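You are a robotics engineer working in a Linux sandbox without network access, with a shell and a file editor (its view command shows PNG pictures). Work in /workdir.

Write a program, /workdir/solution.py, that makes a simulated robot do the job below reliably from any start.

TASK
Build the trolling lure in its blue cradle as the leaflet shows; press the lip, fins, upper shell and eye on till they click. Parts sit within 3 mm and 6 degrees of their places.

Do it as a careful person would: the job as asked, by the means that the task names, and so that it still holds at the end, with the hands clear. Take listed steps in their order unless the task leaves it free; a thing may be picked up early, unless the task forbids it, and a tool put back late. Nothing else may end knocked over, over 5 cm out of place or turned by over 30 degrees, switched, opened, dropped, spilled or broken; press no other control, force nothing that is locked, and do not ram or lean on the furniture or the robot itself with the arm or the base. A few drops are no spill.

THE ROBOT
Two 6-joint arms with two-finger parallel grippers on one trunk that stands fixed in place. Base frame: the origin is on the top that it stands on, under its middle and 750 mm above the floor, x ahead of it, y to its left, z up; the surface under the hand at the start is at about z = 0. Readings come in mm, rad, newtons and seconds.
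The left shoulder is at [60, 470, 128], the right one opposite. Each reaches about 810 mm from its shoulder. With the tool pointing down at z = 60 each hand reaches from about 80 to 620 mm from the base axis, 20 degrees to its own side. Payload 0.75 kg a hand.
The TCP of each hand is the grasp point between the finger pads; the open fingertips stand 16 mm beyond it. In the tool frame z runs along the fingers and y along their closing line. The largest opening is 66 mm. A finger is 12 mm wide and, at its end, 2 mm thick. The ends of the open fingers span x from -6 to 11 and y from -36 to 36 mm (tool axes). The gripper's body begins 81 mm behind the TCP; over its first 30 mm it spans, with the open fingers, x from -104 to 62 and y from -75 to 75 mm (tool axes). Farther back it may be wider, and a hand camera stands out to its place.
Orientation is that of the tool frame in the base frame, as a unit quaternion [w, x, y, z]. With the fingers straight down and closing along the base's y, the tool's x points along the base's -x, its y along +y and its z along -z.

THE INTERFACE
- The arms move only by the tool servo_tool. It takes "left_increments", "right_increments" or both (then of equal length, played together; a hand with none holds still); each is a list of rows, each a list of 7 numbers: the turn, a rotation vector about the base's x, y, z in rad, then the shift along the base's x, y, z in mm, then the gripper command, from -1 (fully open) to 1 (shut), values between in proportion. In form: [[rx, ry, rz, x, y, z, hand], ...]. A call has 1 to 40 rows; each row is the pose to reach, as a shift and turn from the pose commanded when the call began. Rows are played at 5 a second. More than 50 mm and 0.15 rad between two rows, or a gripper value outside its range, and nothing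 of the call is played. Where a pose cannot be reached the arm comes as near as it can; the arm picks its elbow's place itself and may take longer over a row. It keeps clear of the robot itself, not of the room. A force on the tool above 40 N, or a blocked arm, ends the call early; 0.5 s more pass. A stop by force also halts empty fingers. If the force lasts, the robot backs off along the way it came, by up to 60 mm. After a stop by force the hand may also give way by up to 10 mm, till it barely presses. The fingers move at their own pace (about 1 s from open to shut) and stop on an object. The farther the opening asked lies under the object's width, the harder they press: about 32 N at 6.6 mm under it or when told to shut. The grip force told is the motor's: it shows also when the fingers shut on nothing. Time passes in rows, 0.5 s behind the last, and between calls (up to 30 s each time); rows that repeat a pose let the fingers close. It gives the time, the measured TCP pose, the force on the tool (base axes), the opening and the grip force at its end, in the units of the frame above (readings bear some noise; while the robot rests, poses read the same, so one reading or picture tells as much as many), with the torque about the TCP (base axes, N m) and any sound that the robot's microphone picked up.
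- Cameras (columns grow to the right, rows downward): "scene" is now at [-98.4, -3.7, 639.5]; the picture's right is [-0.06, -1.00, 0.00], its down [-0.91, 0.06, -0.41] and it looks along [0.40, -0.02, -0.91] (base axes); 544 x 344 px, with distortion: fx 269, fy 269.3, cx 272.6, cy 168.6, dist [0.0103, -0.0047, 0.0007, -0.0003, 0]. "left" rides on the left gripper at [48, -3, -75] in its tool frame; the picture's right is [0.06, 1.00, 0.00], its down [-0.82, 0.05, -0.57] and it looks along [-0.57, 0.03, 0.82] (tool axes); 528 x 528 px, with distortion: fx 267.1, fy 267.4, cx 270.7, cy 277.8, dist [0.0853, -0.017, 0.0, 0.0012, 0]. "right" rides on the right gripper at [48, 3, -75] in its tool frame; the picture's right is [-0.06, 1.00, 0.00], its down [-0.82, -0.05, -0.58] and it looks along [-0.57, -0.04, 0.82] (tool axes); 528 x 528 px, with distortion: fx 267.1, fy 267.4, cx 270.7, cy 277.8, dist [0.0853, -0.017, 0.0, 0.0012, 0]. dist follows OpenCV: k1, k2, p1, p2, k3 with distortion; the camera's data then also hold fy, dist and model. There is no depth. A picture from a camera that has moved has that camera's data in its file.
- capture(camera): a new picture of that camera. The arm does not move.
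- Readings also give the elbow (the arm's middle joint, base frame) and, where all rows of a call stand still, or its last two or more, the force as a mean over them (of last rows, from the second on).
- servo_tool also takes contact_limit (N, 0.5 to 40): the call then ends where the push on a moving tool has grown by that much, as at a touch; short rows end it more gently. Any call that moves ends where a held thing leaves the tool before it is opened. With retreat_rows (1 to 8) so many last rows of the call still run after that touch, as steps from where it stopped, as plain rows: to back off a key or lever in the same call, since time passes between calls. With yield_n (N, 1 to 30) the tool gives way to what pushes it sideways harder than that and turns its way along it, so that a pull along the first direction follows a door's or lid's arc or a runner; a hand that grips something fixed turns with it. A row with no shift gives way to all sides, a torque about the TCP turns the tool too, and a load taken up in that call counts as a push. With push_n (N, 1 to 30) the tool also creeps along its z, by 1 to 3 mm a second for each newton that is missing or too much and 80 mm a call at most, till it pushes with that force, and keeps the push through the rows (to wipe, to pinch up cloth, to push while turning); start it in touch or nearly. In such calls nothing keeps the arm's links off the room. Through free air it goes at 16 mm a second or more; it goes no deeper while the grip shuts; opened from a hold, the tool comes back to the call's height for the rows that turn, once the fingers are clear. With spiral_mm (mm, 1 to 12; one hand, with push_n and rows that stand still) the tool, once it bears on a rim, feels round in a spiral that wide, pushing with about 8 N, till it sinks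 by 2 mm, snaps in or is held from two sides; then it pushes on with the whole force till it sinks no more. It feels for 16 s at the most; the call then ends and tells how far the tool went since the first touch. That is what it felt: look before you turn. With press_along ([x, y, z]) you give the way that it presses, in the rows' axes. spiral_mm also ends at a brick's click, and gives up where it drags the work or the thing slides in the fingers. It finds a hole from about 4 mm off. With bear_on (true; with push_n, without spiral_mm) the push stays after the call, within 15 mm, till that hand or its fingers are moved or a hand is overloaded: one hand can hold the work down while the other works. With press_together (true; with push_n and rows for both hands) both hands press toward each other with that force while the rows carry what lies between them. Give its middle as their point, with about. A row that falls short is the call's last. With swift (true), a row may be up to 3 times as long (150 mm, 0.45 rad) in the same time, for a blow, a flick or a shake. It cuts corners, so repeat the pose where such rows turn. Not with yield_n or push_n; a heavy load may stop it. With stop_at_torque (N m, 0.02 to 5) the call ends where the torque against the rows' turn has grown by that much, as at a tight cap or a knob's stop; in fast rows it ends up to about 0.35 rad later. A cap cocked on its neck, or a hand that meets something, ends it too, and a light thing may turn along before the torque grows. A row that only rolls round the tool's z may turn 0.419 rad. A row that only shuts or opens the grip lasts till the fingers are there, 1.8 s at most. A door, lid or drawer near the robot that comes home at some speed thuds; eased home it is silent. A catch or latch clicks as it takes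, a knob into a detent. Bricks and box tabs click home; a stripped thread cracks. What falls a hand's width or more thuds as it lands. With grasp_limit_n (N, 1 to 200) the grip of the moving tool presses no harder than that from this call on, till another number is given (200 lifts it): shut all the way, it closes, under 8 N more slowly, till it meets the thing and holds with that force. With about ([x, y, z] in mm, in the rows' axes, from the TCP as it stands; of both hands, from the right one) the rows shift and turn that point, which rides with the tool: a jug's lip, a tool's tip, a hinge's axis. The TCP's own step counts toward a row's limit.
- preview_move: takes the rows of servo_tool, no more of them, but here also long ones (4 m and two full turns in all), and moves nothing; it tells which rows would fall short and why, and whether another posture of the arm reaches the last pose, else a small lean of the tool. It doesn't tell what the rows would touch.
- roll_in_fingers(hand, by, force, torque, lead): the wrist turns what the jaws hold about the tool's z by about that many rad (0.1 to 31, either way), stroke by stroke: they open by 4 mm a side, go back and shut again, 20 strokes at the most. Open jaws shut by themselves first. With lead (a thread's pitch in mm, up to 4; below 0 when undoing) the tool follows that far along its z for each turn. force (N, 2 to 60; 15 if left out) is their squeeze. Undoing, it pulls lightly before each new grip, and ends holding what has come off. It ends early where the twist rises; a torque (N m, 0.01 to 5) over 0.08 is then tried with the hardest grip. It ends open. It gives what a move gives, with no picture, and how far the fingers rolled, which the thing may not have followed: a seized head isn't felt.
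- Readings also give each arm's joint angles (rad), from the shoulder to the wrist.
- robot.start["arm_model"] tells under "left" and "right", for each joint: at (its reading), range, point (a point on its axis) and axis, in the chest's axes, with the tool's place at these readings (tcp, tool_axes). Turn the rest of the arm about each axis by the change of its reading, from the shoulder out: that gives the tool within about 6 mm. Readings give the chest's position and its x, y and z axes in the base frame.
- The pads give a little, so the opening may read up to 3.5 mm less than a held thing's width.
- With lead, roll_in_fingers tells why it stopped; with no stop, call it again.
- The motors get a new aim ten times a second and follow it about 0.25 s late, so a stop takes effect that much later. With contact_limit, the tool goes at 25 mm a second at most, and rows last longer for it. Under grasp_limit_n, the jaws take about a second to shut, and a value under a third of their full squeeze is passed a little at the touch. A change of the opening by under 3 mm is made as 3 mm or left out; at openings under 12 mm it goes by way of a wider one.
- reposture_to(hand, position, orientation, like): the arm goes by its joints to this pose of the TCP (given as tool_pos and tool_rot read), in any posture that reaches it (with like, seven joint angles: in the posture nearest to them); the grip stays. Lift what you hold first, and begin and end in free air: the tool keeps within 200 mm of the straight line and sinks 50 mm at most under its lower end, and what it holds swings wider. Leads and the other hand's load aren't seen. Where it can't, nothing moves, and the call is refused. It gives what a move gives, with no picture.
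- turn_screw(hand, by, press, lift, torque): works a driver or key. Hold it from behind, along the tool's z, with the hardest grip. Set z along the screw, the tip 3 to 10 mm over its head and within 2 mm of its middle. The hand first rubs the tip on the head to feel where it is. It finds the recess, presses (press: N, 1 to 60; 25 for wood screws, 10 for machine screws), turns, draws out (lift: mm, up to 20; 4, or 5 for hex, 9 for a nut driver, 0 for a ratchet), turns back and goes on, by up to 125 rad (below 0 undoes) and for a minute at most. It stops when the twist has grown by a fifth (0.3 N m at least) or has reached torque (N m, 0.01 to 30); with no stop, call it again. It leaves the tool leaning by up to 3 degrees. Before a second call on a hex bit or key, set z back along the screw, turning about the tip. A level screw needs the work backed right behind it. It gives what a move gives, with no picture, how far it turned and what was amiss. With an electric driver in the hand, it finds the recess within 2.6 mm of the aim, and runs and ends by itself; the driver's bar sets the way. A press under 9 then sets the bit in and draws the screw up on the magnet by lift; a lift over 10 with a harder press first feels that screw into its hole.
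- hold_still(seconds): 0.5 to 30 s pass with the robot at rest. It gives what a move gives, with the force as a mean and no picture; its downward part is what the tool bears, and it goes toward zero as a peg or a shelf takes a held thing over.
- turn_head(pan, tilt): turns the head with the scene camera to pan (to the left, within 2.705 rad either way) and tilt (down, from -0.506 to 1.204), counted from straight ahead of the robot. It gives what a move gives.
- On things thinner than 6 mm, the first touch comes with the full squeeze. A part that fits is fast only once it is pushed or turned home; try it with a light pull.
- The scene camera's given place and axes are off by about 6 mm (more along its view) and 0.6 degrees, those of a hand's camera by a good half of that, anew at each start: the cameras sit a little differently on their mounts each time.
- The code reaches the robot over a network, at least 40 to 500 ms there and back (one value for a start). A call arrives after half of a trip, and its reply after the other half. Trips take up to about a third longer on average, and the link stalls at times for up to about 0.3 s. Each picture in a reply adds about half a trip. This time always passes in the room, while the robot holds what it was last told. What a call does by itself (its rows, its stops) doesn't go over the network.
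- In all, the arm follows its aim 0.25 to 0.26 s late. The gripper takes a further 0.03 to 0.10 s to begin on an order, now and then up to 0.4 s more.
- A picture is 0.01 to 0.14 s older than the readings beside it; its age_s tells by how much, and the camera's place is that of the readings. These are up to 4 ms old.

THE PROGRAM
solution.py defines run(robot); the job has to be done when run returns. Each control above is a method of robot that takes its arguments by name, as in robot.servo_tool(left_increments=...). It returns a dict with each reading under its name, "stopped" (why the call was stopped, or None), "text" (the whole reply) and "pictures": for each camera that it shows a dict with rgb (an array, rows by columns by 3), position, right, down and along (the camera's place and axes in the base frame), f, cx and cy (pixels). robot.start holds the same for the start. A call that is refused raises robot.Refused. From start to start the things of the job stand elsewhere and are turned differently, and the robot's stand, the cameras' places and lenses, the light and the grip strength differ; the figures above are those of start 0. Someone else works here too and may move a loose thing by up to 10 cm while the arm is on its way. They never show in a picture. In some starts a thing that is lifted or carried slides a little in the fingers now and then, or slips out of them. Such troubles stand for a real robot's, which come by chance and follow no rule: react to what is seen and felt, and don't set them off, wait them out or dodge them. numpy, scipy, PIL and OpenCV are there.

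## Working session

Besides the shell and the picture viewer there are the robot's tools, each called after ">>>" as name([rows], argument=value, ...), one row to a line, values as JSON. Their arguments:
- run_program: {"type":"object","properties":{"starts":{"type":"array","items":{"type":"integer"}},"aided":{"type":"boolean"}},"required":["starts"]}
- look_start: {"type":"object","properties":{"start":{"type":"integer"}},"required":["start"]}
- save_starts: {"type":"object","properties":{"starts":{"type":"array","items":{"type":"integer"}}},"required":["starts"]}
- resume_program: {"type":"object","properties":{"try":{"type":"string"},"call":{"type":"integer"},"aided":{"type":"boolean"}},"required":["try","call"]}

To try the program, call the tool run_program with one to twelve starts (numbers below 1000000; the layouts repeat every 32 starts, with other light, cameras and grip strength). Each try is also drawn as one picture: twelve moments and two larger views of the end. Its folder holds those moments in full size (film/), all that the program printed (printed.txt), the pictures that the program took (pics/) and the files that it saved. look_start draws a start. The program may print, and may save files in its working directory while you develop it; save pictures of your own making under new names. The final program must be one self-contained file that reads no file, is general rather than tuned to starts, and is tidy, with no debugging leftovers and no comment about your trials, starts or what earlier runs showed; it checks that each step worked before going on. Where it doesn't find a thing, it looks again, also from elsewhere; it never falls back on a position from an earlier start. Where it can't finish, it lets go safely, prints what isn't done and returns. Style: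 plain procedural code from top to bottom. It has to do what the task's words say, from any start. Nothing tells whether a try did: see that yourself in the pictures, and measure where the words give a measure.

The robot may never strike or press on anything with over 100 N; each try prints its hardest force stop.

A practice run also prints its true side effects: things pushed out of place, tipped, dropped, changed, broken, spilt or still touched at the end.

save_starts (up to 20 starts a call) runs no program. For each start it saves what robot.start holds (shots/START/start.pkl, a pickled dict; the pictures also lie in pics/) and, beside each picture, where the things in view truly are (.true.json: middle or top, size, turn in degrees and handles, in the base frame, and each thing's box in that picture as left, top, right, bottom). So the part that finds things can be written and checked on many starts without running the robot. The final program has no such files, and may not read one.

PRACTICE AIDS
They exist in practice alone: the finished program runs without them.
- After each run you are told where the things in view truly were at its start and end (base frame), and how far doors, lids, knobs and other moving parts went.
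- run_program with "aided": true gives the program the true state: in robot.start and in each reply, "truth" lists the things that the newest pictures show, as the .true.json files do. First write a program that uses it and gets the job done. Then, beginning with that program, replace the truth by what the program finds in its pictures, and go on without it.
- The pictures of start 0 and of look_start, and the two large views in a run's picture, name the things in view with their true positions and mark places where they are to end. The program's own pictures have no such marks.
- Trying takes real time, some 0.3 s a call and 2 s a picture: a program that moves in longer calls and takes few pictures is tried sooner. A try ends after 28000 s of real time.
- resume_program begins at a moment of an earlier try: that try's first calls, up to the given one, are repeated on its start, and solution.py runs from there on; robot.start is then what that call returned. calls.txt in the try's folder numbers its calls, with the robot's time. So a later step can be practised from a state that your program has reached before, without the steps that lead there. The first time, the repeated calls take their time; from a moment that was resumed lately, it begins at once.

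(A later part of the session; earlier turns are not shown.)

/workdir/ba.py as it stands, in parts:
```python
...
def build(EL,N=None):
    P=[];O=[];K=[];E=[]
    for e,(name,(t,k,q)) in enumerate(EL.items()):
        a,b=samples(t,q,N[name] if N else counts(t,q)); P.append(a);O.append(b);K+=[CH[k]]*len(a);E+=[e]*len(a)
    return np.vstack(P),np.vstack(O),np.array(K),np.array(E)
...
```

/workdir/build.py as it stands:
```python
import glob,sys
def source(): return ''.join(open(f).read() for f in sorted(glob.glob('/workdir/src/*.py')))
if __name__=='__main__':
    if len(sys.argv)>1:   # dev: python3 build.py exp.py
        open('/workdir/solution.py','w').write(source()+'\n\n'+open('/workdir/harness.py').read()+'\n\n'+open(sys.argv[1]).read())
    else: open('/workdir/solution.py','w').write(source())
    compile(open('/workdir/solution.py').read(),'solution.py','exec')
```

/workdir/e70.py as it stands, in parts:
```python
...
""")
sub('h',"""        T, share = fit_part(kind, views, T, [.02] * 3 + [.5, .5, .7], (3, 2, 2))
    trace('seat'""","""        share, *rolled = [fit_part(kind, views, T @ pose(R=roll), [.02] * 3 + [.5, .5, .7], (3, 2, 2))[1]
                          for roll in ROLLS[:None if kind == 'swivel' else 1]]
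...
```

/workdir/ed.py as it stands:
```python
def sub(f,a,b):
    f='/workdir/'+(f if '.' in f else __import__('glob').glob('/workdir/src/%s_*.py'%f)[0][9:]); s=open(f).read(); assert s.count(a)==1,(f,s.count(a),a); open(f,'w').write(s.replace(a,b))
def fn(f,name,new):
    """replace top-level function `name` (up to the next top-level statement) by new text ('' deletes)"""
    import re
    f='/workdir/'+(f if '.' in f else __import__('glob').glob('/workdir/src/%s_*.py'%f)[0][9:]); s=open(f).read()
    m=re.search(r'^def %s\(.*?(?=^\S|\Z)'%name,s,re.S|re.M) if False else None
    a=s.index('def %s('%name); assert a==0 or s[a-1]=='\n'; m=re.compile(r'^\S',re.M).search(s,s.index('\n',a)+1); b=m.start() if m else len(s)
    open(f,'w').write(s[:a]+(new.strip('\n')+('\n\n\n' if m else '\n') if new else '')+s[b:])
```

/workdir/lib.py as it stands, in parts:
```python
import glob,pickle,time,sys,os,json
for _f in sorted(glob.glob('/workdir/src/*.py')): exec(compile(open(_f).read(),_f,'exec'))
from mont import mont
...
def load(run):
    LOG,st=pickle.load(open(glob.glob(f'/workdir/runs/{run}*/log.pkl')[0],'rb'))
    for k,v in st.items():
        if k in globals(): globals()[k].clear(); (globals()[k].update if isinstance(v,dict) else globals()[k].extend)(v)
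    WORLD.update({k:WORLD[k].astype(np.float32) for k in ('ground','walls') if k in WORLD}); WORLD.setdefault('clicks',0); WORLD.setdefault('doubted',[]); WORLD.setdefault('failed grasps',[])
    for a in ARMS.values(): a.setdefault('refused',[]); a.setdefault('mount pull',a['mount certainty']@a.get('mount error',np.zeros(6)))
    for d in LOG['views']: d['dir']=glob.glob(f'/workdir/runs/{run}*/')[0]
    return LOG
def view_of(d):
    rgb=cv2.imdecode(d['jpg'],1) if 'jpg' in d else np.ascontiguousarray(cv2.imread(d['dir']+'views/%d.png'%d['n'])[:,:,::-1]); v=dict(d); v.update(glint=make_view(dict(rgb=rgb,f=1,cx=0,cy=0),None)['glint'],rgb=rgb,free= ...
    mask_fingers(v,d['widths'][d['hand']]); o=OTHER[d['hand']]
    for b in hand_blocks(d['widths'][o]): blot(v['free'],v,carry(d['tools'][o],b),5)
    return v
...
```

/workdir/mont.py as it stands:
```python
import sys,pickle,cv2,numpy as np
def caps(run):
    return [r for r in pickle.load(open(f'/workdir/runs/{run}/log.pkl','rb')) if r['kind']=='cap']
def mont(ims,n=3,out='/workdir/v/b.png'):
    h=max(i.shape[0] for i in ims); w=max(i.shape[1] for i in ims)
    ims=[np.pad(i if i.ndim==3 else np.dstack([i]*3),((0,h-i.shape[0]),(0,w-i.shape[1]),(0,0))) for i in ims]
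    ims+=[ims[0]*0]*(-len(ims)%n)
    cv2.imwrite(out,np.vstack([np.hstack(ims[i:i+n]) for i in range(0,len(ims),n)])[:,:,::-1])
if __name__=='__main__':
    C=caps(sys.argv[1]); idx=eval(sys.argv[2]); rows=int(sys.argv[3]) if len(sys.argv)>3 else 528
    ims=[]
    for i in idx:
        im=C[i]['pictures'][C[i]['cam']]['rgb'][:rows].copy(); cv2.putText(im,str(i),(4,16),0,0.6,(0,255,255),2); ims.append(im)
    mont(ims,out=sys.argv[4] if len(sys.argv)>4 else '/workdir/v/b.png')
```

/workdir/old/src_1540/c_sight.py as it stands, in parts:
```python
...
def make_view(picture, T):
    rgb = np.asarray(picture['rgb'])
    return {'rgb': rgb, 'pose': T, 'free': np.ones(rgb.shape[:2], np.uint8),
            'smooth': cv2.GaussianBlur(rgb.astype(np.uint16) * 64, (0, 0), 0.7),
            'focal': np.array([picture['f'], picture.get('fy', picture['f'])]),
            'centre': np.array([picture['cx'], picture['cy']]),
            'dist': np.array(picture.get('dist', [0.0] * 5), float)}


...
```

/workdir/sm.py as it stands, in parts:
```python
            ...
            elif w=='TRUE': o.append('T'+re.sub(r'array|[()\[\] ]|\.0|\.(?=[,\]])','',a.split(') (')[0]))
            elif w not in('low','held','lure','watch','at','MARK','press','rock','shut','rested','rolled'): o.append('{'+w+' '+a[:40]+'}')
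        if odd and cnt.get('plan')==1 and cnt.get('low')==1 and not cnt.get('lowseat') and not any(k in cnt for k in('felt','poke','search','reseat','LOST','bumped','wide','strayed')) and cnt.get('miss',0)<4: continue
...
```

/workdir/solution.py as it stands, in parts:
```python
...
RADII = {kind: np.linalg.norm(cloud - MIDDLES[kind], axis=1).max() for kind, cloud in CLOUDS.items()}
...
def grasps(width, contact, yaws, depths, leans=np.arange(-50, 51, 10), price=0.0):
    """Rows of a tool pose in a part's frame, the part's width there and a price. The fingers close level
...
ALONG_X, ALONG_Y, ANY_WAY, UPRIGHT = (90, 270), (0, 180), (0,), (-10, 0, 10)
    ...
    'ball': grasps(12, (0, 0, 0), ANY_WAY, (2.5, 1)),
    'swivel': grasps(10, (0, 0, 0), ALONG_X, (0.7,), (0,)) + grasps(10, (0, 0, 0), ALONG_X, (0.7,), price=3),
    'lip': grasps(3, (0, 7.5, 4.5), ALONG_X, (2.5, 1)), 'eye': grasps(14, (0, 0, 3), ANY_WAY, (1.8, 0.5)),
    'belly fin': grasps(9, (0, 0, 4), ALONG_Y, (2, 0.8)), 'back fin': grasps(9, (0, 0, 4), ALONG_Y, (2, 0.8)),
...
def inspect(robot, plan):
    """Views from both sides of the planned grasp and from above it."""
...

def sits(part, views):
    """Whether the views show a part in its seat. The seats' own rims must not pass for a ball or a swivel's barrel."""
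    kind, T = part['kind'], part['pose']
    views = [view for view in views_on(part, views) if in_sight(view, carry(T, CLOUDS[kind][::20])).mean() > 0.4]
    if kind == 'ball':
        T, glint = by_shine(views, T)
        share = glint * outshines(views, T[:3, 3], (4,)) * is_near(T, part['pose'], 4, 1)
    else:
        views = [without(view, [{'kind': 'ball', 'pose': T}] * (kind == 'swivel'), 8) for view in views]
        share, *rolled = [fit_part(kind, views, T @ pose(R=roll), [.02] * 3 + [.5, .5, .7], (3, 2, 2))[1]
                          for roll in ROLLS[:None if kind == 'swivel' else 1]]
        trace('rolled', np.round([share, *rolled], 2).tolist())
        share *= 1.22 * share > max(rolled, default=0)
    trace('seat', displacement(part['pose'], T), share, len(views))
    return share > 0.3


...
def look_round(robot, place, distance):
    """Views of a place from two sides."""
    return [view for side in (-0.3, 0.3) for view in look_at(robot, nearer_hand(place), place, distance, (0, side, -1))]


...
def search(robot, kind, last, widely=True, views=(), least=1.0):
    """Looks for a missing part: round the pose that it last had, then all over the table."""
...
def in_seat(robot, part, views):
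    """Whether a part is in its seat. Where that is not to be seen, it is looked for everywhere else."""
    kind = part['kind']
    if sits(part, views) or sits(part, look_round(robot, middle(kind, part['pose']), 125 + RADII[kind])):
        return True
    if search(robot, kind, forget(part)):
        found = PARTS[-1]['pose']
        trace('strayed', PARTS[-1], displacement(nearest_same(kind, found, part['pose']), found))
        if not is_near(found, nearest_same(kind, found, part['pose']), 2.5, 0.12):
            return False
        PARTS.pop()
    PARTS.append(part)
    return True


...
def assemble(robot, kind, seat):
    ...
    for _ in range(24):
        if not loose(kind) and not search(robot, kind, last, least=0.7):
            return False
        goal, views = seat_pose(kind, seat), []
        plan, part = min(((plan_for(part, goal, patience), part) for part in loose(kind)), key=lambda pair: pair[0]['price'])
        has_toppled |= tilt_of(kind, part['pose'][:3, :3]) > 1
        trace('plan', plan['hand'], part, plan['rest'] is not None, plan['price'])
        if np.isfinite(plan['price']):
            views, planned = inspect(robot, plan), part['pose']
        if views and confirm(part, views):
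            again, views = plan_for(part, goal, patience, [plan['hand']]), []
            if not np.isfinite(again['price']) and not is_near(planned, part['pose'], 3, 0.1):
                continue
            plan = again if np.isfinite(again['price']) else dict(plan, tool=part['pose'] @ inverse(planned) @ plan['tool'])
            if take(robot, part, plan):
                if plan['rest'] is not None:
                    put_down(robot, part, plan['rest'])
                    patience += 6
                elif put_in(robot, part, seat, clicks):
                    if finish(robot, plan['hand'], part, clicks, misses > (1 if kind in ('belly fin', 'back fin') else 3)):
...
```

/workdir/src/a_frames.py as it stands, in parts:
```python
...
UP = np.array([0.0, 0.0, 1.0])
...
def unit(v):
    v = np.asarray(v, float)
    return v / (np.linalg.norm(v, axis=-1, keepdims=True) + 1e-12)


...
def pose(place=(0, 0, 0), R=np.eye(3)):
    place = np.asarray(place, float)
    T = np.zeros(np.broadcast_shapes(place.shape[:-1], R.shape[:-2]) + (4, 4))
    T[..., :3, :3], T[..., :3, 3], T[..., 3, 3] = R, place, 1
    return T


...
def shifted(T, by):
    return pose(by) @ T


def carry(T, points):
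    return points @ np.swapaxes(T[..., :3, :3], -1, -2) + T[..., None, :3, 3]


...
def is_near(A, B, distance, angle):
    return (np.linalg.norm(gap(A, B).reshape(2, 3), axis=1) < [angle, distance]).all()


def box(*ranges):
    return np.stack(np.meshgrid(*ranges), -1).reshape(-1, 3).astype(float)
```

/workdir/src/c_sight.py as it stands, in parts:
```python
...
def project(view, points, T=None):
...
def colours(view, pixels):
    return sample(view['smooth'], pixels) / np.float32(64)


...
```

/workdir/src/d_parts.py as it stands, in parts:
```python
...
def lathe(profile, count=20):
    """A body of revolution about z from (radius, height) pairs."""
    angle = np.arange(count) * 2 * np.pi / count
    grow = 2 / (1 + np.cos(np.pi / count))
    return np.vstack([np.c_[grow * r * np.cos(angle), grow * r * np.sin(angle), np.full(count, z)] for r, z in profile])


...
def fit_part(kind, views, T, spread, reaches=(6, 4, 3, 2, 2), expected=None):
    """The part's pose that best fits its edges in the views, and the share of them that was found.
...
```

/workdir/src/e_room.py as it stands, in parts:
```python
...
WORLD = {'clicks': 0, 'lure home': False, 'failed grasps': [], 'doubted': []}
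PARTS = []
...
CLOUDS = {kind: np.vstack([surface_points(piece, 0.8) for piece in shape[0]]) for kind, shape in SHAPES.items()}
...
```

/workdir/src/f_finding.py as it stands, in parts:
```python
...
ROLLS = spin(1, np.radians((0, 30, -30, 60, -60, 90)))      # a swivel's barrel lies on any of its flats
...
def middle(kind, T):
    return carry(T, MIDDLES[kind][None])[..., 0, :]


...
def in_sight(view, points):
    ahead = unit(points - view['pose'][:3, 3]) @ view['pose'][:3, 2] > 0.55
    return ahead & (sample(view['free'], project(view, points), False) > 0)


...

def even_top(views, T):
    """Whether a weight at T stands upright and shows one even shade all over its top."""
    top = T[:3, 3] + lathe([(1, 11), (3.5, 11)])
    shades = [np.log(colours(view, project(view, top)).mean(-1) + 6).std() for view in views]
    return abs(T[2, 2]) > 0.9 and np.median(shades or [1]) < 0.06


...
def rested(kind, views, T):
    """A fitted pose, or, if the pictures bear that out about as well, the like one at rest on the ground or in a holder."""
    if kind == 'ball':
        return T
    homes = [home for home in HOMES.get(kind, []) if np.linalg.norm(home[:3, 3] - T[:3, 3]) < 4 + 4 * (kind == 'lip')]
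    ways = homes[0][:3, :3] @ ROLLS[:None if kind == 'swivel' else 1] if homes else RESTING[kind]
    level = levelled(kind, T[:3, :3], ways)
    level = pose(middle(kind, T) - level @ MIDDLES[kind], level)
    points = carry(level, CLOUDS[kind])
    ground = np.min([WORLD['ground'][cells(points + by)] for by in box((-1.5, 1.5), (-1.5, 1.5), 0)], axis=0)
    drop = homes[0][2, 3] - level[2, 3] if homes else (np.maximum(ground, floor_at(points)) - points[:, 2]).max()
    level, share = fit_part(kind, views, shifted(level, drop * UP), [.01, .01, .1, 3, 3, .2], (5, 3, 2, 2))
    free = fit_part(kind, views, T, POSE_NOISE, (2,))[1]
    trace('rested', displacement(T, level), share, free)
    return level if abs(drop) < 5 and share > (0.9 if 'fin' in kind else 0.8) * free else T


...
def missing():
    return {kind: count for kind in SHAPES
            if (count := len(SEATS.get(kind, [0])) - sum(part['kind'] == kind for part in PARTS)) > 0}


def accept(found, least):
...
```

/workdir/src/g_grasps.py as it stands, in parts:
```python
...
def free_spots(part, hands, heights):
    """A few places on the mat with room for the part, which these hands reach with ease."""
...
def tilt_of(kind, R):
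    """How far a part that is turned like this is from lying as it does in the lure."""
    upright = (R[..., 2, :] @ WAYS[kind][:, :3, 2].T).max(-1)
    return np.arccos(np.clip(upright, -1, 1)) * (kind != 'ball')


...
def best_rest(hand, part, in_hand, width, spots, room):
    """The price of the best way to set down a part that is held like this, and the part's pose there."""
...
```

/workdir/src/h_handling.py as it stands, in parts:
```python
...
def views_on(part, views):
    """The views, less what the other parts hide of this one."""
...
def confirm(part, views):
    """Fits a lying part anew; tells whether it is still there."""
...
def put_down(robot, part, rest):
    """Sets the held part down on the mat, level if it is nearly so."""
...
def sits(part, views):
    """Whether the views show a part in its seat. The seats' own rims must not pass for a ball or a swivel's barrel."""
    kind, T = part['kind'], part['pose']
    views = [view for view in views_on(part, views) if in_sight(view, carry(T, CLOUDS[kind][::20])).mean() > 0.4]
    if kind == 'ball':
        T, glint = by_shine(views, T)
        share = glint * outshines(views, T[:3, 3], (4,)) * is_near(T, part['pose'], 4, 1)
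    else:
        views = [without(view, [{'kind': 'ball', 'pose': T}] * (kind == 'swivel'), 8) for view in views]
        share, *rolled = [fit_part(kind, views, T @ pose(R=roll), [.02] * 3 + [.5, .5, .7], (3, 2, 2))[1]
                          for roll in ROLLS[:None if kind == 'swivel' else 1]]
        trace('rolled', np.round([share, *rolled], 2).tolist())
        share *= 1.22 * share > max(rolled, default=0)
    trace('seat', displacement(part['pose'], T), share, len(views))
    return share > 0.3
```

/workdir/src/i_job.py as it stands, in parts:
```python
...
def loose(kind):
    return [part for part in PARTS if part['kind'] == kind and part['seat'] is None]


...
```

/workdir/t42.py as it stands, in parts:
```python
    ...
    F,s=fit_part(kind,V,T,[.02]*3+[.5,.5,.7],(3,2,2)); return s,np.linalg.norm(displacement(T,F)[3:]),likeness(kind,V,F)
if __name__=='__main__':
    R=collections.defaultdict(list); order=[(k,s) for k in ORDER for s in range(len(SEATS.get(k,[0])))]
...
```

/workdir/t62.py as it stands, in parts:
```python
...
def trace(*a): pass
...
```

```bash
cd /workdir; cat > e72.py <<'E'
exec(open('ed.py').read())
sub('h',"""        share, *rolled = [fit_part(kind, views, T @ pose(R=roll), [.02] * 3 + [.5, .5, .7], (3, 2, 2))[1]
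                          for roll in ROLLS[:None if kind == 'swivel' else 1]]
        trace('rolled', np.round([share, *rolled], 2).tolist())
        share *= 1.22 * share > max(rolled, default=0)
""","""        T, share = fit_part(kind, views, T, [.02] * 3 + [.5, .5, .7], (3, 2, 2))
""")
sub('h',"""    kind, T = part['kind'], part['pose']
    views = [view for view in views_on(part, views) if in_sight(view, carry(T, CLOUDS[kind][::20])).mean() > 0.4]
""","""    kind, T = part['kind'], part['pose']
    views = [view for view in views_on(part, views) if in_sight(view, carry(T, CLOUDS[kind][::20])).mean() > 0.4]
    if kind == 'swivel' and not is_near(by_ring(views, T), T, 1, 0.1):
        trace('rolled')
        return False
""")
sub('f',"""def even_top(""","""def by_ring(views, T):
    \"\"\"A swivel's pose rolled onto the flat at which its bright ring shows best.\"\"\"
    centre, ring = carry(T, np.array([[0, 23, 0]])), lathe([(4.9, 0)], 24)[np.r_[:15, 22:24]] + [0, 23, 0]
    total = 0.05 * (np.arange(len(ROLLS)) == 0)
    for view in views:
        if in_sight(view, carry(T, ring)).mean() > 0.8:
            scale = view['f'] / np.linalg.norm(view['pose'][:3, 3] - centre)
            at = project(view, carry(T @ pose(R=ROLLS), ring))[:, None]
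            outward = unit(at - project(view, centre))
            at = at + scale * box(np.arange(-1.5, 1.6, .25), np.arange(-1.5, 1.6, .25), 0)[:, None, :2]
            on, *beside = (np.log(colours(view, at + scale * by * outward).mean(-1) + 12) for by in (0, 1.6, -1.6))
            total = total + np.clip(on - np.max(beside, axis=0), 0, 0.6).mean(-1).max(-1)
    return T @ pose(R=ROLLS[total.argmax()])


def even_top(""")
sub('f',"""        return T
    homes = [""","""        return T
    if kind == 'swivel':
        T = by_ring(views, T)
    homes = [""")
E
python3 e72.py; grep -n "def make_view" -A14 src/c_sight.py; grep -n "def project" -A12 src/c_sight.py
```

```text
49:def make_view(picture, T):
50-    rgb = np.asarray(picture['rgb'])
51-    white = cv2.GaussianBlur(np.log(rgb.min(2) + np.float32(12)), (0, 0), 0.8)
52-    glint = cv2.morphologyEx(white, cv2.MORPH_TOPHAT, np.ones((11, 11)))
53-    return {'rgb': rgb, 'glint': np.clip(400 * (glint - 0.2), 0, 255).astype(np.uint8), 'pose': T, 'free': np.ones(rgb.shape[:2], np.uint8),
54-            'smooth': cv2.GaussianBlur(rgb.astype(np.uint16) * 64, (0, 0), 0.7),
55-            'focal': np.array([picture['f'], picture.get('fy', picture['f'])]),
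56-            'centre': np.array([picture['cx'], picture['cy']]),
57-            'dist': np.array(picture.get('dist', [0.0] * 5), float)}
58-
59-
60-def project(view, points, T=None):
61-    seen = carry(inverse(view['pose'] if T is None else T), points)
62-    x, y = (seen[..., k] / np.maximum(seen[..., 2], 1.0) for k in (0, 1))
63-    r2 = np.minimum(x * x + y * y, 3.0)
60:def project(view, points, T=None):
61-    seen = carry(inverse(view['pose'] if T is None else T), points)
62-    x, y = (seen[..., k] / np.maximum(seen[..., 2], 1.0) for k in (0, 1))
63-    r2 = np.minimum(x * x + y * y, 3.0)
64-    k1, k2, p1, p2, k3 = view['dist']
65-    radial = 1 + r2 * (k1 + r2 * (k2 + r2 * k3))
66-    return np.stack([x * radial + 2 * p1 * x * y + p2 * (r2 + 2 * x * x),
67-                     y * radial + 2 * p2 * x * y + p1 * (r2 + 2 * y * y)], -1) * view['focal'] + view['centre']
68-
69-
70-def rays(view, pixels):
71-    flat = (np.asarray(pixels, float).reshape(-1, 1, 2) - view['centre']) / view['focal']
72-    flat = cv2.undistortPoints(flat, np.eye(3), view['dist']).reshape(-1, 2)
```

```bash
cd /workdir; cat > e73.py <<'E'
exec(open('ed.py').read())
sub('f',"""    if kind == 'swivel':
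        T = by_ring(views, T)
    homes = [""","""    homes = [""")
sub('f',"""    level, share = fit_part(kind, views, shifted(level, drop * UP), [.01, .01, .1, 3, 3, .2], (5, 3, 2, 2))
""","""    spread = [.01, .01, .1, 3, 3, .2]
    level, share = fit_part(kind, views, shifted(level, drop * UP), spread, (5, 3, 2, 2))
    if kind == 'swivel':
        level, share = fit_part(kind, views, by_ring(views, level), spread, (3, 2, 2))
""")
sub('f',"view['f'] / np","view['focal'][0] / np")
E
python3 e73.py; cat > t65.py <<'E'
exec(open('lib.py').read())
import re
for f in sorted(glob.glob('runs/03[01]_*/trace.txt')):
    run=f.split('/')[1]; s=open(f).read(); L=load(run); o=[]
    for n in re.findall(r'(?m)^(\d+) confirm swivel',s):
        V=[d for d in L['views'] if d['n']<=int(n)][-3:]; PARTS[:]=V[-1]['parts']; views=[view_of(d) for d in V]
        p=min(loose('swivel'),key=lambda p:np.linalg.norm(p['pose'][:3,3]-V[-1]['tools'][V[-1]['hand']][:3,3]))
        t=min([t for t in V[-1]['truth'] if t['name']=='hook swivel'],key=lambda t:np.linalg.norm(np.array(t['centre'])-L['offset']-middle('swivel',p['pose'])))
        def trace(w,*a):
            if w=='rested': o.append('(%.2f %.2f)'%a[1:])
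        confirm(p,views); o.append('%d/%d'%(np.degrees(tilt_of('swivel',p['pose'][:3,:3])),t['tilt']))
    print(run,*o)
E
python3 t65.py
```

```text
030_start33 (0.52 0.51) 0/0 (0.62 0.64) 0/0 (0.64 0.66) 0/0
030_start36 (0.53 0.53) 0/0 (0.50 0.50) 0/0 (0.50 0.49) 0/0 (0.54 0.44) 30/150
030_start37 (0.54 0.54) 0/0 (0.69 0.69) 0/0 (0.68 0.70) 0/0
030_start38 (0.69 0.69) 0/0 (0.62 0.62) 0/0 (0.63 0.62) 0/0
030_start40 (0.54 0.54) 0/0 (0.70 0.71) 0/0 (0.71 0.72) 0/0
030_start44 (0.56 0.57) 0/0 (0.59 0.59) 0/0 (0.69 0.69) 0/0
030_start45 (0.73 0.74) 0/0 (0.61 0.63) 0/0 (0.68 0.68) 0/0
030_start46 (0.60 0.61) 0/0 (0.71 0.71) 0/0 (0.67 0.68) 0/0 (0.65 0.66) 29/23
030_start47 (0.52 0.51) 0/0 (0.66 0.66) 0/0 (0.51 0.50) 0/0
030_start76 (0.55 0.55) 0/0 (0.65 0.64) 0/0 (0.65 0.68) 0/0
030_start77 (0.62 0.63) 0/0 (0.50 0.50) 0/0 (0.71 0.73) 0/0
030_start79 (0.49 0.52) 0/0 (0.66 0.66) 0/0 (0.50 0.50) 0/0
031_start36 (0.56 0.44) 30/150 (0.69 0.71) 30/150 (0.59 0.62) 30/150 (0.61 0.61) 0/180
```

```bash
cd /workdir; python3 build.py exp_res.py; sed -i "s/'shut','rested','rolled')/'shut','rested')/" sm.py
```

```text
(no output)
```

>>> resume_program(try="030_start46", call=603, aided=true)

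```text
start 46: the program ran to its end; ended at 2012 s after 450 calls; force stops 0; side effects: none; picture: runs/033_start46/film.png
truly, at the start (base frame, mm): lower lure shell middle [318.0, 129.0, 24.0], turned -90.0 degrees; lead ballast weight middle [99.0, 239.0, 21.0], turned -161.0 degrees; lead ballast weight middle [191.0, 292.0, 21.0], turned 26.0 degrees; brass ballast weight middle [252.0, 284.0, 20.0], turned 167.0 degrees; brass ballast weight middle [283.0, 304.0, 20.0], turned -131.0 degrees; rattle ball middle [293.0, 187.0, 16.0], turned -167.0 degrees; rattle ball middle [268.0, 131.0, 16.0], turned -41.0 degrees; hook swivel middle [240.0, 88.0, 23.0], turned -90.0 degrees; hook swivel middle [240.0, 26.0, 23.0], turned -90.0 degrees; hook swivel middle [240.0, -36.0, 23.0], turned -90.0 degrees; diving lip middle [247.0, -142.0, 26.0], turned 141.0 degrees; tail fin middle [161.0, -263.0, 19.0], turned 178.0 degrees; back fin middle [192.0, -358.0, 4.0], turned -16.0 degrees; belly fin middle [63.0, -172.0, 9.0], turned -139.0 degrees; upper lure shell middle [318.0, -140.0, 30.0], turned -90.0 degrees; lure eye middle [270.0, -333.0, 7.0], turned 124.0 degrees
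truly, at the end (base frame, mm): lower lure shell middle [146.0, 2.0, 34.0], turned -90.0 degrees; lead ballast weight middle [136.0, 43.0, 44.0], turned -160.0 degrees; lead ballast weight middle [136.0, 18.0, 44.0], turned -4.0 degrees; brass ballast weight middle [137.0, -6.0, 44.0], turned 137.0 degrees; brass ballast weight middle [139.0, -28.0, 44.0], turned -179.0 degrees; rattle ball middle [157.0, 37.0, 44.0], turned 149.0 degrees; rattle ball middle [156.0, 10.0, 44.0], turned -126.0 degrees; rattle ball middle [156.0, 62.0, 44.0], turned -56.0 degrees; hook swivel middle [123.0, 66.0, 44.0], turned -180.0 degrees; hook swivel middle [148.0, 104.0, 44.0], turned 89.0 degrees; hook swivel middle [130.0, -50.0, 44.0], turned 179.0 degrees; diving lip middle [247.0, -142.0, 26.0], turned 141.0 degrees; tail fin middle [162.0, -263.0, 19.0], turned 178.0 degrees; back fin middle [192.0, -358.0, 4.0], turned -16.0 degrees; belly fin middle [63.0, -172.0, 9.0], turned -139.0 degrees; upper lure shell middle [318.0, -140.0, 30.0], turned -90.0 degrees
False [('swivel', 2), ('lip', 0)]
True [('swivel', 2), ('lip', 0)]
calls 1053 pics 172 sim t 2012 real 997 cpu 308
```

```bash
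cd /workdir; cut -c1-130 runs/033_start46/trace.txt | grep -v -E " (held|lure|miss) "; grep -n "trace(" src/*.py | grep -v "np.trace" | cut -c1-110
```

```text
603 ===== all inside
613 seat [ 0. -0.2 0.4] r[ 0.3 -0. -0. ] 0.53 3
613 seat [ 0. -0.1 0.2] r[-0.1 0.3 -0.1] 0.57 3
613 seat [-0. 0.1 -0.5] r[ 0.1 -0. 0. ] 0.51 3
613 seat [ 0. -0.2 -0.2] r[ 0.2 -0. 0. ] 0.48 3
613 seat [-1. 1. 0.] r[0. 0. 0.] 0.87 2
613 seat [-1.5 0.5 0. ] r[0. 0. 0.] 0.87 2
613 seat [-0.3 0.1 -0.2] r[-0.1 -0.4 0. ] 0.70 2
613 seat [ 0.3 -0.2 -0.2] r[0.1 0.1 0. ] 0.76 3
613 seat [-1.5 0. 0. ] r[0. 0. 0.] 0.86 3
613 rolled
617 rolled
621 search swivel 2 False {'swivel': 1}
621 search swivel 2 True {'swivel': 1}
630 search swivel 6 False {'swivel': 1}
630 search swivel 6 True {'swivel': 1}
675 search swivel 25 False {'swivel': 1}
675 rested [ 2.9 -1.5 -14. ] r[14.7 -9.4 -5.4] 0.22 0.53
675 search swivel 25 True {}
675 strayed swivel@[155.9 -73.6 21.3] s0.52 [228.1 -33.7 -19.4] r[ -37.3 20.7 -116. ]
675 plan right swivel@[155.9 -73.6 21.3] s0.52 True 17.00
681 confirm swivel@[155.9 -73.6 21.3] s0.52 swivel@[161.6 -71.8 22.8] s0.11
687 search swivel 5 False {'swivel': 1}
687 search swivel 5 True {'swivel': 1}
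696 rested [-1.6 -0.8 -4.1] r[ 9.8 14.2 -5.4] 0.41 0.59
696 search swivel 9 False {}
696 plan left swivel@[ 38.9 -121.3 17.4] s0.58 False inf
700 search swivel 2 False {'swivel': 1}
700 search swivel 2 True {'swivel': 1}
708 search swivel 6 False {'swivel': 1}
708 search swivel 6 True {'swivel': 1}
712 search swivel 2 False {'swivel': 1}
712 search swivel 2 True {'swivel': 1}
720 search swivel 6 False {'swivel': 1}
720 search swivel 6 True {'swivel': 1}
762 search swivel 26 False {'swivel': 1}
762 search swivel 26 True {'swivel': 1}
804 search swivel 46 False {'swivel': 1}
804 rested [ 0.4 -1.7 5.2] r[-86.4 8.1 -10.6] 0.32 0.51
804 search swivel 46 True {}
804 plan left swivel@[-87.7 -50. 42.2] s0.50 False inf
808 search swivel 2 False {'swivel': 1}
808 search swivel 2 True {'swivel': 1}
816 search swivel 6 False {'swivel': 1}
816 rested [ 0.1 -0.5 4.6] r[ 4.5 -2.2 -0.7] 0.35 0.59
816 search swivel 6 True {}
816 plan left swivel@[-88.1 -49.7 44.8] s0.57 False inf
823 rested [0. 0.4 2.6] r[3.7 4.5 2.4] 0.51 0.62
823 search swivel 2 False {}
823 plan right swivel@[-88.4 -49.7 49.1] s0.62 True 10.45
829 confirm swivel@[-88.4 -49.7 49.1] s0.62 swivel@[-88.3 -49.6 44.1] s0.70
829 rested [ 0.8 -0.1 5.3] r[ 4.1 -1.2 0. ] 0.36 0.70
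829 plan left swivel@[-88.3 -49.6 44.1] s0.62 False inf
835 rested [0. 0.5 3. ] r[1.5 5.1 2.9] 0.50 0.61
835 search swivel 2 False {}
835 plan right swivel@[-88.4 -49.7 49.2] s0.61 True 10.45
841 confirm swivel@[-88.4 -49.7 49.2] s0.61 swivel@[-88.3 -49.6 44. ] s0.69
841 rested [ 0.9 -0.4 5.3] r[ 4.3 -1.3 -0.6] 0.35 0.70
841 plan left swivel@[-88.3 -49.6 44. ] s0.61 False inf
847 rested [0. 0.7 3. ] r[17.1 6.1 2.4] 0.50 0.57
847 search swivel 2 False {}
847 plan right swivel@[-88.3 -49.7 49.2] s0.57 True 10.45
853 confirm swivel@[-88.3 -49.7 49.2] s0.57 swivel@[-88.3 -49.6 44.1] s0.71
853 rested [ 0.8 -0.2 5.2] r[ 4. -1.1 0.1] 0.38 0.71
853 plan left swivel@[-88.3 -49.6 44.1] s0.57 False inf
859 rested [0.2 0.6 3.7] r[74.4 -7.6 -7.2] 0.49 0.51
859 search swivel 2 False {}
859 plan right swivel@[-88.4 -49.7 49.3] s0.51 True 10.45
865 confirm swivel@[-88.4 -49.7 49.3] s0.51 swivel@[-88.2 -49.6 44. ] s0.70
865 rested [ 0.8 -0.1 5.4] r[ 4.4 -1.5 -0.1] 0.37 0.70
865 plan left swivel@[-88.2 -49.6 44. ] s0.51 False inf
871 rested [0.1 0.3 4.1] r[2. 1.7 2.5] 0.50 0.61
871 search swivel 2 False {}
871 plan right swivel@[-88.3 -49.7 49.2] s0.61 True 10.44
877 confirm swivel@[-88.3 -49.7 49.2] s0.61 swivel@[-88.3 -49.6 44.2] s0.69
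877 rested [ 0.8 -0.2 5.2] r[ 4.5 -1.6 -0.1] 0.37 0.69
877 plan left swivel@[-88.3 -49.6 44.2] s0.61 False inf
883 rested [0.1 0.4 3.9] r[2.8 2.3 2.7] 0.51 0.62
883 search swivel 2 False {}
883 plan right swivel@[-88.3 -49.6 49.2] s0.62 True 10.45
889 confirm swivel@[-88.3 -49.6 49.2] s0.62 swivel@[-88.3 -49.6 44. ] s0.69
889 rested [ 0.8 -0.2 5.3] r[ 4. -1.3 -0. ] 0.37 0.69
889 plan left swivel@[-88.3 -49.6 44. ] s0.62 False inf
895 rested [0.1 0.5 3.3] r[3.6 4.1 2.8] 0.50 0.62
895 search swivel 2 False {}
895 plan right swivel@[-88.3 -49.7 49.2] s0.62 True 10.45
901 confirm swivel@[-88.3 -49.7 49.2] s0.62 swivel@[-88.3 -49.5 43.9] s0.70
901 rested [ 0.9 -0.2 5.3] r[ 3.5 -0.5 0.5] 0.36 0.70
901 plan left swivel@[-88.3 -49.5 43.9] s0.62 False inf
907 rested [0.1 0.5 4.1] r[2.8 2.2 2.9] 0.52 0.63
907 search swivel 2 False {}
907 plan right swivel@[-88.2 -49.6 49.2] s0.63 True 10.45
913 confirm swivel@[-88.2 -49.6 49.2] s0.63 swivel@[-88.3 -49.6 44. ] s0.67
913 rested [ 0.8 -0.1 5.4] r[ 4.5 -1.4 0.5] 0.35 0.67
913 plan left swivel@[-88.3 -49.6 44. ] s0.63 False inf
919 rested [-0. 0.3 4.6] r[2.2 0.7 2.8] 0.51 0.63
919 search swivel 2 False {}
919 plan right swivel@[-88.3 -49.8 49.2] s0.63 True 10.44
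925 confirm swivel@[-88.3 -49.8 49.2] s0.63 swivel@[-88.3 -49.6 43.9] s0.70
925 rested [0.9 0.1 5.4] r[ 4.2 -0.9 0.8] 0.36 0.70
925 plan left swivel@[-88.3 -49.6 43.9] s0.63 False inf
931 rested [0.3 0.3 3.6] r[2.6 2.7 1.9] 0.48 0.60
931 search swivel 2 False {}
931 plan right swivel@[-88.4 -49.6 45. ] s0.60 True 25.45
937 confirm swivel@[-88.4 -49.6 45. ] s0.60 swivel@[-88.2 -49.4 43.9] s0.62
937 rested [ 0.6 -0.2 5.3] r[ 6.3 -0.5 0.3] 0.36 0.62
942 at right [ 0.3 -0.7 -2.4] r[0.6 0.2 0.5] lean 6 25.45
943 shut 8.10
944 lifted 7.60
952 down [-0.7 -1.1 -0.3] r[-0.7 0.2 -0. ] [-0.7 2.3 9.6]
960 rested [ 0. -0. -0.2] r[ 3.9 0.3 -0. ] 0.84 0.86
960 plan right swivel@[ -2.6 -194.9 15.1] s0.86 True 15.75
966 confirm swivel@[ -2.6 -194.9 15.1] s0.86 swivel@[ -2.6 -194.9 15.4] s0.75
966 rested [ 0.1 0. -0.1] r[ 3.5 0.5 -0.1] 0.73 0.75
973 at right [ 0.1 -0.1 0.4] r[-0.3 -0.1 -0.2] lean 0 15.68
974 shut 8.40
975 lifted 8.40
982 down [-1.1 -2.4 -0.5] r[ 0.2 -0.1 0.3] [-1.8 -2.6 11.8]
990 rested [ 0. 0. -0.1] r[ 4. 1. -0.] 0.80 0.80
999 seat [ 0.1 -0. -0.1] r[-0.4 0.1 -0.3] 0.58 3
999 seat [-0.3 -0. -0.1] r[-0.4 0. -0. ] 0.55 3
999 seat [ 0. -0.3 -0.1] r[ 0.5 -0.1 -0. ] 0.41 3
999 seat [ 0.1 -0.2 -0.4] r[ 0.2 -0.1 0. ] 0.47 3
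999 seat [-1. 0.5 0. ] r[0. 0. 0.] 0.91 3
999 seat [-2. 0. 0.] r[0. 0. 0.] 0.90 3
999 seat [-0.1 -0.8 -0.1] r[ 0.3 -0.2 0. ] 0.66 3
999 seat [ 0.3 -0.2 -0.2] r[0.4 0.1 0. ] 0.71 3
999 seat [-2. -0.5 0. ] r[0. 0. 0.] 0.74 3
999 seat [0. 0. 0.] r[ 0. 0. -0.] 0.00 1
1004 seat [-0. -0.1 -0.2] r[0. 0.2 0. ] 0.72 2
1004 plan right swivel@[ -3.1 -195.7 15. ] s0.80 False 1.36
1010 confirm swivel@[ -3.1 -195.7 15. ] s0.80 swivel@[ -3.1 -195.8 15.7] s0.71
1010 rested [ 0.1 0.1 -0.5] r[ 1. -0.4 -0.3] 0.70 0.71
1017 at right [ 0.5 -0.1 0.4] r[0.4 0.5 0.4] lean 0 1.32
1018 shut 8.40
1019 lifted 8.40
1022 watch left 15870 239 [ 0.67 -0.54 -0.51] 0.10
1047 low [-0.01 -0.6 -0.08] [-2.4 2.1 13. ]
1053 seat [ 0.3 -0.1 -0. ] r[0.3 0.2 0.2] 0.68 2
1053 TRUE (array([-88., -50., 44.]), 179.0, 0) (array([-72., 2., 34.]), -90.0, 0)
src/b_arm.py:166:        trace('REFUSED', refusal)
src/e_room.py:216:            trace('watch', hand, int(best), int(distance[best]), toward[best], crossing[best
src/e_room.py:218:    trace('watch none')
src/f_finding.py:279:    trace('rested', displacement(T, level), share, free)
src/h_handling.py:44:    trace('confirm', part, found)
src/h_handling.py:75:    trace('at', hand, T, plan['price'])
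src/h_handling.py:81:            trace('wide', ARMS[hand]['width'])
src/h_handling.py:85:        trace('shut', ARMS[hand]['width'])
src/h_handling.py:93:    trace('lifted', hand)
src/h_handling.py:130:    trace('down', displacement(rest, part['pose']), ARMS[hand]['force'])
src/h_handling.py:166:    trace('lure', T, share)
src/h_handling.py:183:    trace('held', inverse(T) @ fitted, part['in hand'], share)
src/h_handling.py:191:            trace('swing', swing)
src/h_handling.py:236:        trace('miss', miss)
src/h_handling.py:245:            trace('bumped')
src/h_handling.py:261:    trace('low', gap(seat_pose(kind, seat), part['pose'])[3:], ARMS[hand]['force'])
src/h_handling.py:265:        trace('felt', gap(seat_pose(kind, seat), part['pose'])[3:], ARMS[hand]['force'])
src/h_handling.py:273:        trace('rock', tool(hand)[:3, 3], ARMS[hand]['force'])
src/h_handling.py:281:        trace('press', force, tool(hand)[:3, 3], ARMS[hand]['force'].round())
src/h_handling.py:294:    trace('poke', tool(hand)[:3, 3] - T[:3, 3] + 3 * UP, ARMS[hand]['force'])
src/h_handling.py:310:        trace('LOST', part)
src/h_handling.py:361:        trace('reseat')
src/h_handling.py:371:        trace('rolled')
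src/h_handling.py:379:    trace('seat', displacement(part['pose'], T), share, len(views))
src/i_job.py:73:        trace('search', kind, len(views), thorough, missing())
src/i_job.py:114:        trace('strayed', PARTS[-1], displacement(nearest_same(kind, found, part['pose']), fou
src/i_job.py:138:    trace('unclicked')
src/i_job.py:157:        trace('plan', plan['hand'], part, plan['rest'] is not None, plan['price'])
```

```bash
cd /workdir; cat > e74.py <<'E'
exec(open('ed.py').read())
sub('h',"""    if kind == 'swivel' and not is_near(by_ring(views, T), T, 1, 0.1):
        trace('rolled')
        return False
""","")
sub('h',"""def sits(part, views):""","""def lies_rolled(part, views):
    \"\"\"Whether a seated swivel's ring stands at a slant; its pose is then noted so.\"\"\"
    T = by_ring(views_on(part, views), part['pose']) if part['kind'] == 'swivel' else part['pose']
    if is_near(T, part['pose'], 1, 0.1):
        return False
    part['pose'], part['seat'] = T, None
    trace('rolled')
    return True


def sits(part, views):""")
sub('i',"""    if sits(part, views) or sits(part, look_round(robot, middle(kind, part['pose']), 125 + RADII[kind])):
        return True
""","""    if not sits(part, views):
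        views = look_round(robot, middle(kind, part['pose']), 125 + RADII[kind])
    if sits(part, views):
        return not lies_rolled(part, views)
""")
sub('g',"grasps(10, (0, 0, 0), ALONG_X, (0.7,), (0,)) + grasps(10, (0, 0, 0), ALONG_X, (0.7,), price=3),",
 "grasps(10, (0, 0, 0), ALONG_X, (0.7,), (0,)) + grasps(10, (0, 0, 0), ALONG_X, (0.7,), price=3)\n    + grasps(10, (0, 0, 0), ALONG_X, (-0.2,), (0,), price=20),")
sub('i',"""            views, planned = inspect(robot, plan), part['pose']
""","""            views, planned = inspect(robot, plan), part['pose']
        else:
            WORLD['doubted'].append((kind, middle(kind, part['pose'])))
""")
E
python3 e74.py; cat > build.py <<'E'
import glob,sys,re,ast
def source(): return ''.join(open(f).read() for f in sorted(glob.glob('/workdir/src/*.py')))
def final():
    s=re.sub(r'(?m)^ *trace\(.*\n','',source()); assert not re.search(r'(?<![.\w])trace\(',s); return s
if __name__=='__main__':
    if len(sys.argv)>1:   # dev: python3 build.py exp.py
        open('/workdir/solution.py','w').write(source()+'\n\n'+open('/workdir/harness.py').read()+'\n\n'+open(sys.argv[1]).read())
    else: open('/workdir/solution.py','w').write(final())
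    compile(open('/workdir/solution.py').read(),'solution.py','exec')
E
python3 build.py; python3 -m pyflakes solution.py 2>&1 | head; awk 'length>125' solution.py | cut -c1-170; sed -n 130,226p src/e_room.py
```

```text
python3.13: No module named pyflakes
    return {'rgb': rgb, 'glint': np.clip(400 * (glint - 0.2), 0, 255).astype(np.uint8), 'pose': T, 'free': np.ones(rgb.shape[:2], np.uint8),
    return (low < red - green) & (red - green < high) & (dull < (red + green) / 2 - blue) & ((red + green) / 2 - blue < vivid)
        accept([part for kind in kinds if kind in missing() and kind in wanted for way in {thorough, thorough or 'fin' in kind}
        put_down(robot, part, best_rest(hand, part, part['in hand'], part['width'], free_spots(part, [hand], room[0]), room)[1])
    for level in np.arange(0, 240, 15):
        ups = [max(level - end[2, 3], 0) for end in (start, T)]
        ends = [raised(hand, end, up) for end, up in zip((start, T), ups)]
        way = true_pose(hand, np.linspace(*ends, 60), ARMS[hand]['calibration'])
        off_ends = np.minimum(*[np.linalg.norm(displacement(way, way[k]) * ([100] * 3 + [1] * 3), axis=1) for k in (0, -1)])
        if (clearance(heights, way, points) > np.minimum(8 + off_ends / 3, 22)).all():
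            break
    other = arm_cloud(OTHER[hand], tool(OTHER[hand]))
    room = min(distance_to(other, arm_cloud(hand, on)).min() for on in [*way[5::6], T])
    return ends[:1] * int(ups[0] > 0) + ends[1:] + [raised(hand, T, 0)] * int(ups[1] > 0), room > 28


def travel(robot, hand, T, ask_way=True):
    """Takes the hand to T; tells whether nothing stopped it."""
    stops, free = route(hand, T)
    if ask_way and not free:
        park(robot, OTHER[hand])
    return not any(follow(robot, hand, q)['stopped'] for q in stops)


def tool_turns(leans):
    """Directions of the tool: straight down and leaning by these degrees to all sides, at all turns about itself."""
    angles = np.radians(np.arange(0, 360, 15))
    leaning = np.vstack([turn(np.radians(lean) * np.c_[np.cos(angles), np.sin(angles), 0 * angles][::2 if lean else 24])
                         for lean in leans])
    return (leaning[:, None] @ spin(2, angles) @ DOWN).reshape(-1, 3, 3)


def shunned(hand, T):
    """A price for poses in which the hand comes near its own shoulder, or which are like one that it was refused."""
    q, near = joints_for(hand, T), np.linalg.norm(T[..., :3, 3] - 110 * T[..., :3, 2] - shoulder(hand), axis=-1)
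    price = 0.3 * np.maximum(200 - near, 0)
    for refused in ARMS[hand]['refused']:
        price = np.maximum(price, 12 - np.linalg.norm((q - refused) * [60, 60, 60, 25, 25, 15], axis=-1))
    return price


def effort(hand, T):
    """How unwelcome a pose is to the arm: out of reach, near its limits or leaning."""
    room, stretch = joint_room(hand, T), np.maximum(1.1 - joints_for(hand, T)[..., 2], 0)
    price = 3 * np.maximum(0.15 - room, 0) / 0.15 + 2 * stretch + 5 * (1 + T[..., 2, 2]) + shunned(hand, T)
    return np.where(room > 0, price, np.inf)


def way_to(hand, T):
    return np.abs(joints_for(hand, T) - ARMS[hand]['q']) @ [1, 1, 1, .5, .5, .25]


VIEW_TURNS = tool_turns((0, 15, 30, 45))


def viewpoint(hand, place, distance, along=-UP):
    """A pose from which the hand's camera sees a place clear of its fingers, as nearly along a direction as it can."""
    ray = unit([-0.17, 0, 1])
    T = pose(place, VIEW_TURNS) @ pose(-distance * ray - ARMS[hand]['mount'][:3, 3])
    cost = effort(hand, T) + way_to(hand, T) + 3 * np.linalg.norm(VIEW_TURNS @ ray - unit(along), axis=1)
    cost[clearance(widened(height_map(held_parts()), 12), T, hand_points(hand)) < 15] = np.inf
    return T[cost.argmin()] if np.isfinite(cost.min()) else None


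WATCH_RAYS = unit([(-0.08, 0, 1), (-0.08, 0.4, 1), (-0.08, -0.4, 1), (-0.45, 0, 1), (-0.85, 0, 1)])


def watch(robot, hand, place, facing=(0, 0, 0)):
    """Brings a hand to where its camera sees, from the side, what the other one does at a place."""
    other, mount = tool(OTHER[hand]), ARMS[hand]['mount']
    ARMS[hand]['grip'] = -1.0
    cloud, heights = arm_cloud(OTHER[hand], other), widened(height_map(held_parts()), 12)
    T = np.vstack([[tool(hand)]] + [pose(place, VIEW_TURNS) @ pose(-distance * ray - mount[:3, 3])
                                    for distance in (150, 175, 205, 240, 280) for ray in WATCH_RAYS])
    sight = place - (T @ mount)[:, :3, 3]
    distance, toward = np.linalg.norm(sight, axis=1), unit(sight)
    crossing = toward @ unit(place - (other @ ARMS[OTHER[hand]]['mount'])[:3, 3])
    cost = (distance / 45 + 4 * crossing ** 2 + 5 * np.abs(toward[:, 2] + 0.62) - 3 * np.abs(toward @ facing)
            + 0.4 * way_to(hand, T) + 15 * np.maximum(0.25 - joint_room(hand, T), 0) + shunned(hand, T))
    cost[joint_room(hand, T) < 0.08] = np.inf
    cost[0] += -0.8 if ARMS[hand]['width'] > 60 and (WATCH_RAYS @ (toward[0] @ T[0, :3, :3])).max() > 0.985 else np.inf
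    points = np.vstack([BODY, finger_points(66, (0, 25, 50))])
    order = cost.argsort()[:min(np.isfinite(cost).sum(), 4000)]
    order = order[clearance(heights, T[order], points) > 14]
    order = order[(distance_to(cloud, carry(T[order], points)).min(1) > 42) | (order == 0)]
    line = place - toward[order, None] * np.arange(25, 150, 8)[:, None]
    cost = (cost[order] + 0.4 * np.maximum(14 - distance_to(cloud, line).min(1), 0)
            + 9 * (line[..., 2] < heights[cells(line)]).any(1))
    for best in order[cost.argsort()][:240:4]:
        if best == 0 or route(hand, T[best])[1]:
            trace('watch', hand, int(best), int(distance[best]), toward[best], crossing[best])
            return best == 0 or travel(robot, hand, T[best], False)
    trace('watch none')
    return False


def park(robot, hand):
    side = 1 if hand == 'left' else -1
    T = ARMS[hand]['base'] @ pose((270, side * 370, 175), spin(2, -side * 0.45) @ DOWN)
    if np.linalg.norm(tool(hand)[:3, 3] - T[:3, 3]) > 30:
        travel(robot, hand, T, False)
```

```bash
cd /workdir; cat > e75.py <<'E'
exec(open('ed.py').read())
sub('c',"""    return {'rgb': rgb, 'glint': np.clip(400 * (glint - 0.2), 0, 255).astype(np.uint8), 'pose': T, 'free': np.ones(rgb.shape[:2], np.uint8),
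""","""    return {'rgb': rgb, 'pose': T, 'free': np.ones(rgb.shape[:2], np.uint8),
            'glint': np.clip(400 * (glint - 0.2), 0, 255).astype(np.uint8),
""")
sub('f',"""    return (low < red - green) & (red - green < high) & (dull < (red + green) / 2 - blue) & ((red + green) / 2 - blue < vivid)
""","""    redness, yellowness = red - green, (red + green) / 2 - blue
    return (low < redness) & (redness < high) & (dull < yellowness) & (yellowness < vivid)
""")
sub('f',"""        accept([part for kind in kinds if kind in missing() and kind in wanted for way in {thorough, thorough or 'fin' in kind}
                for part""","""        accept([part for kind in kinds if kind in missing() and kind in wanted
                for way in {thorough, thorough or 'fin' in kind}
                for part""")
sub('h',"""        put_down(robot, part, best_rest(hand, part, part['in hand'], part['width'], free_spots(part, [hand], room[0]), room)[1])
""","""        spots = free_spots(part, [hand], room[0])
        put_down(robot, part, best_rest(hand, part, part['in hand'], part['width'], spots, room)[1])
""")
E
python3 e75.py; python3 build.py exp.py; df -h /workdir | tail -1; du -sh runs
```

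```text
/dev/vda        252G   12G   71G  14% /
9.5G	runs
```

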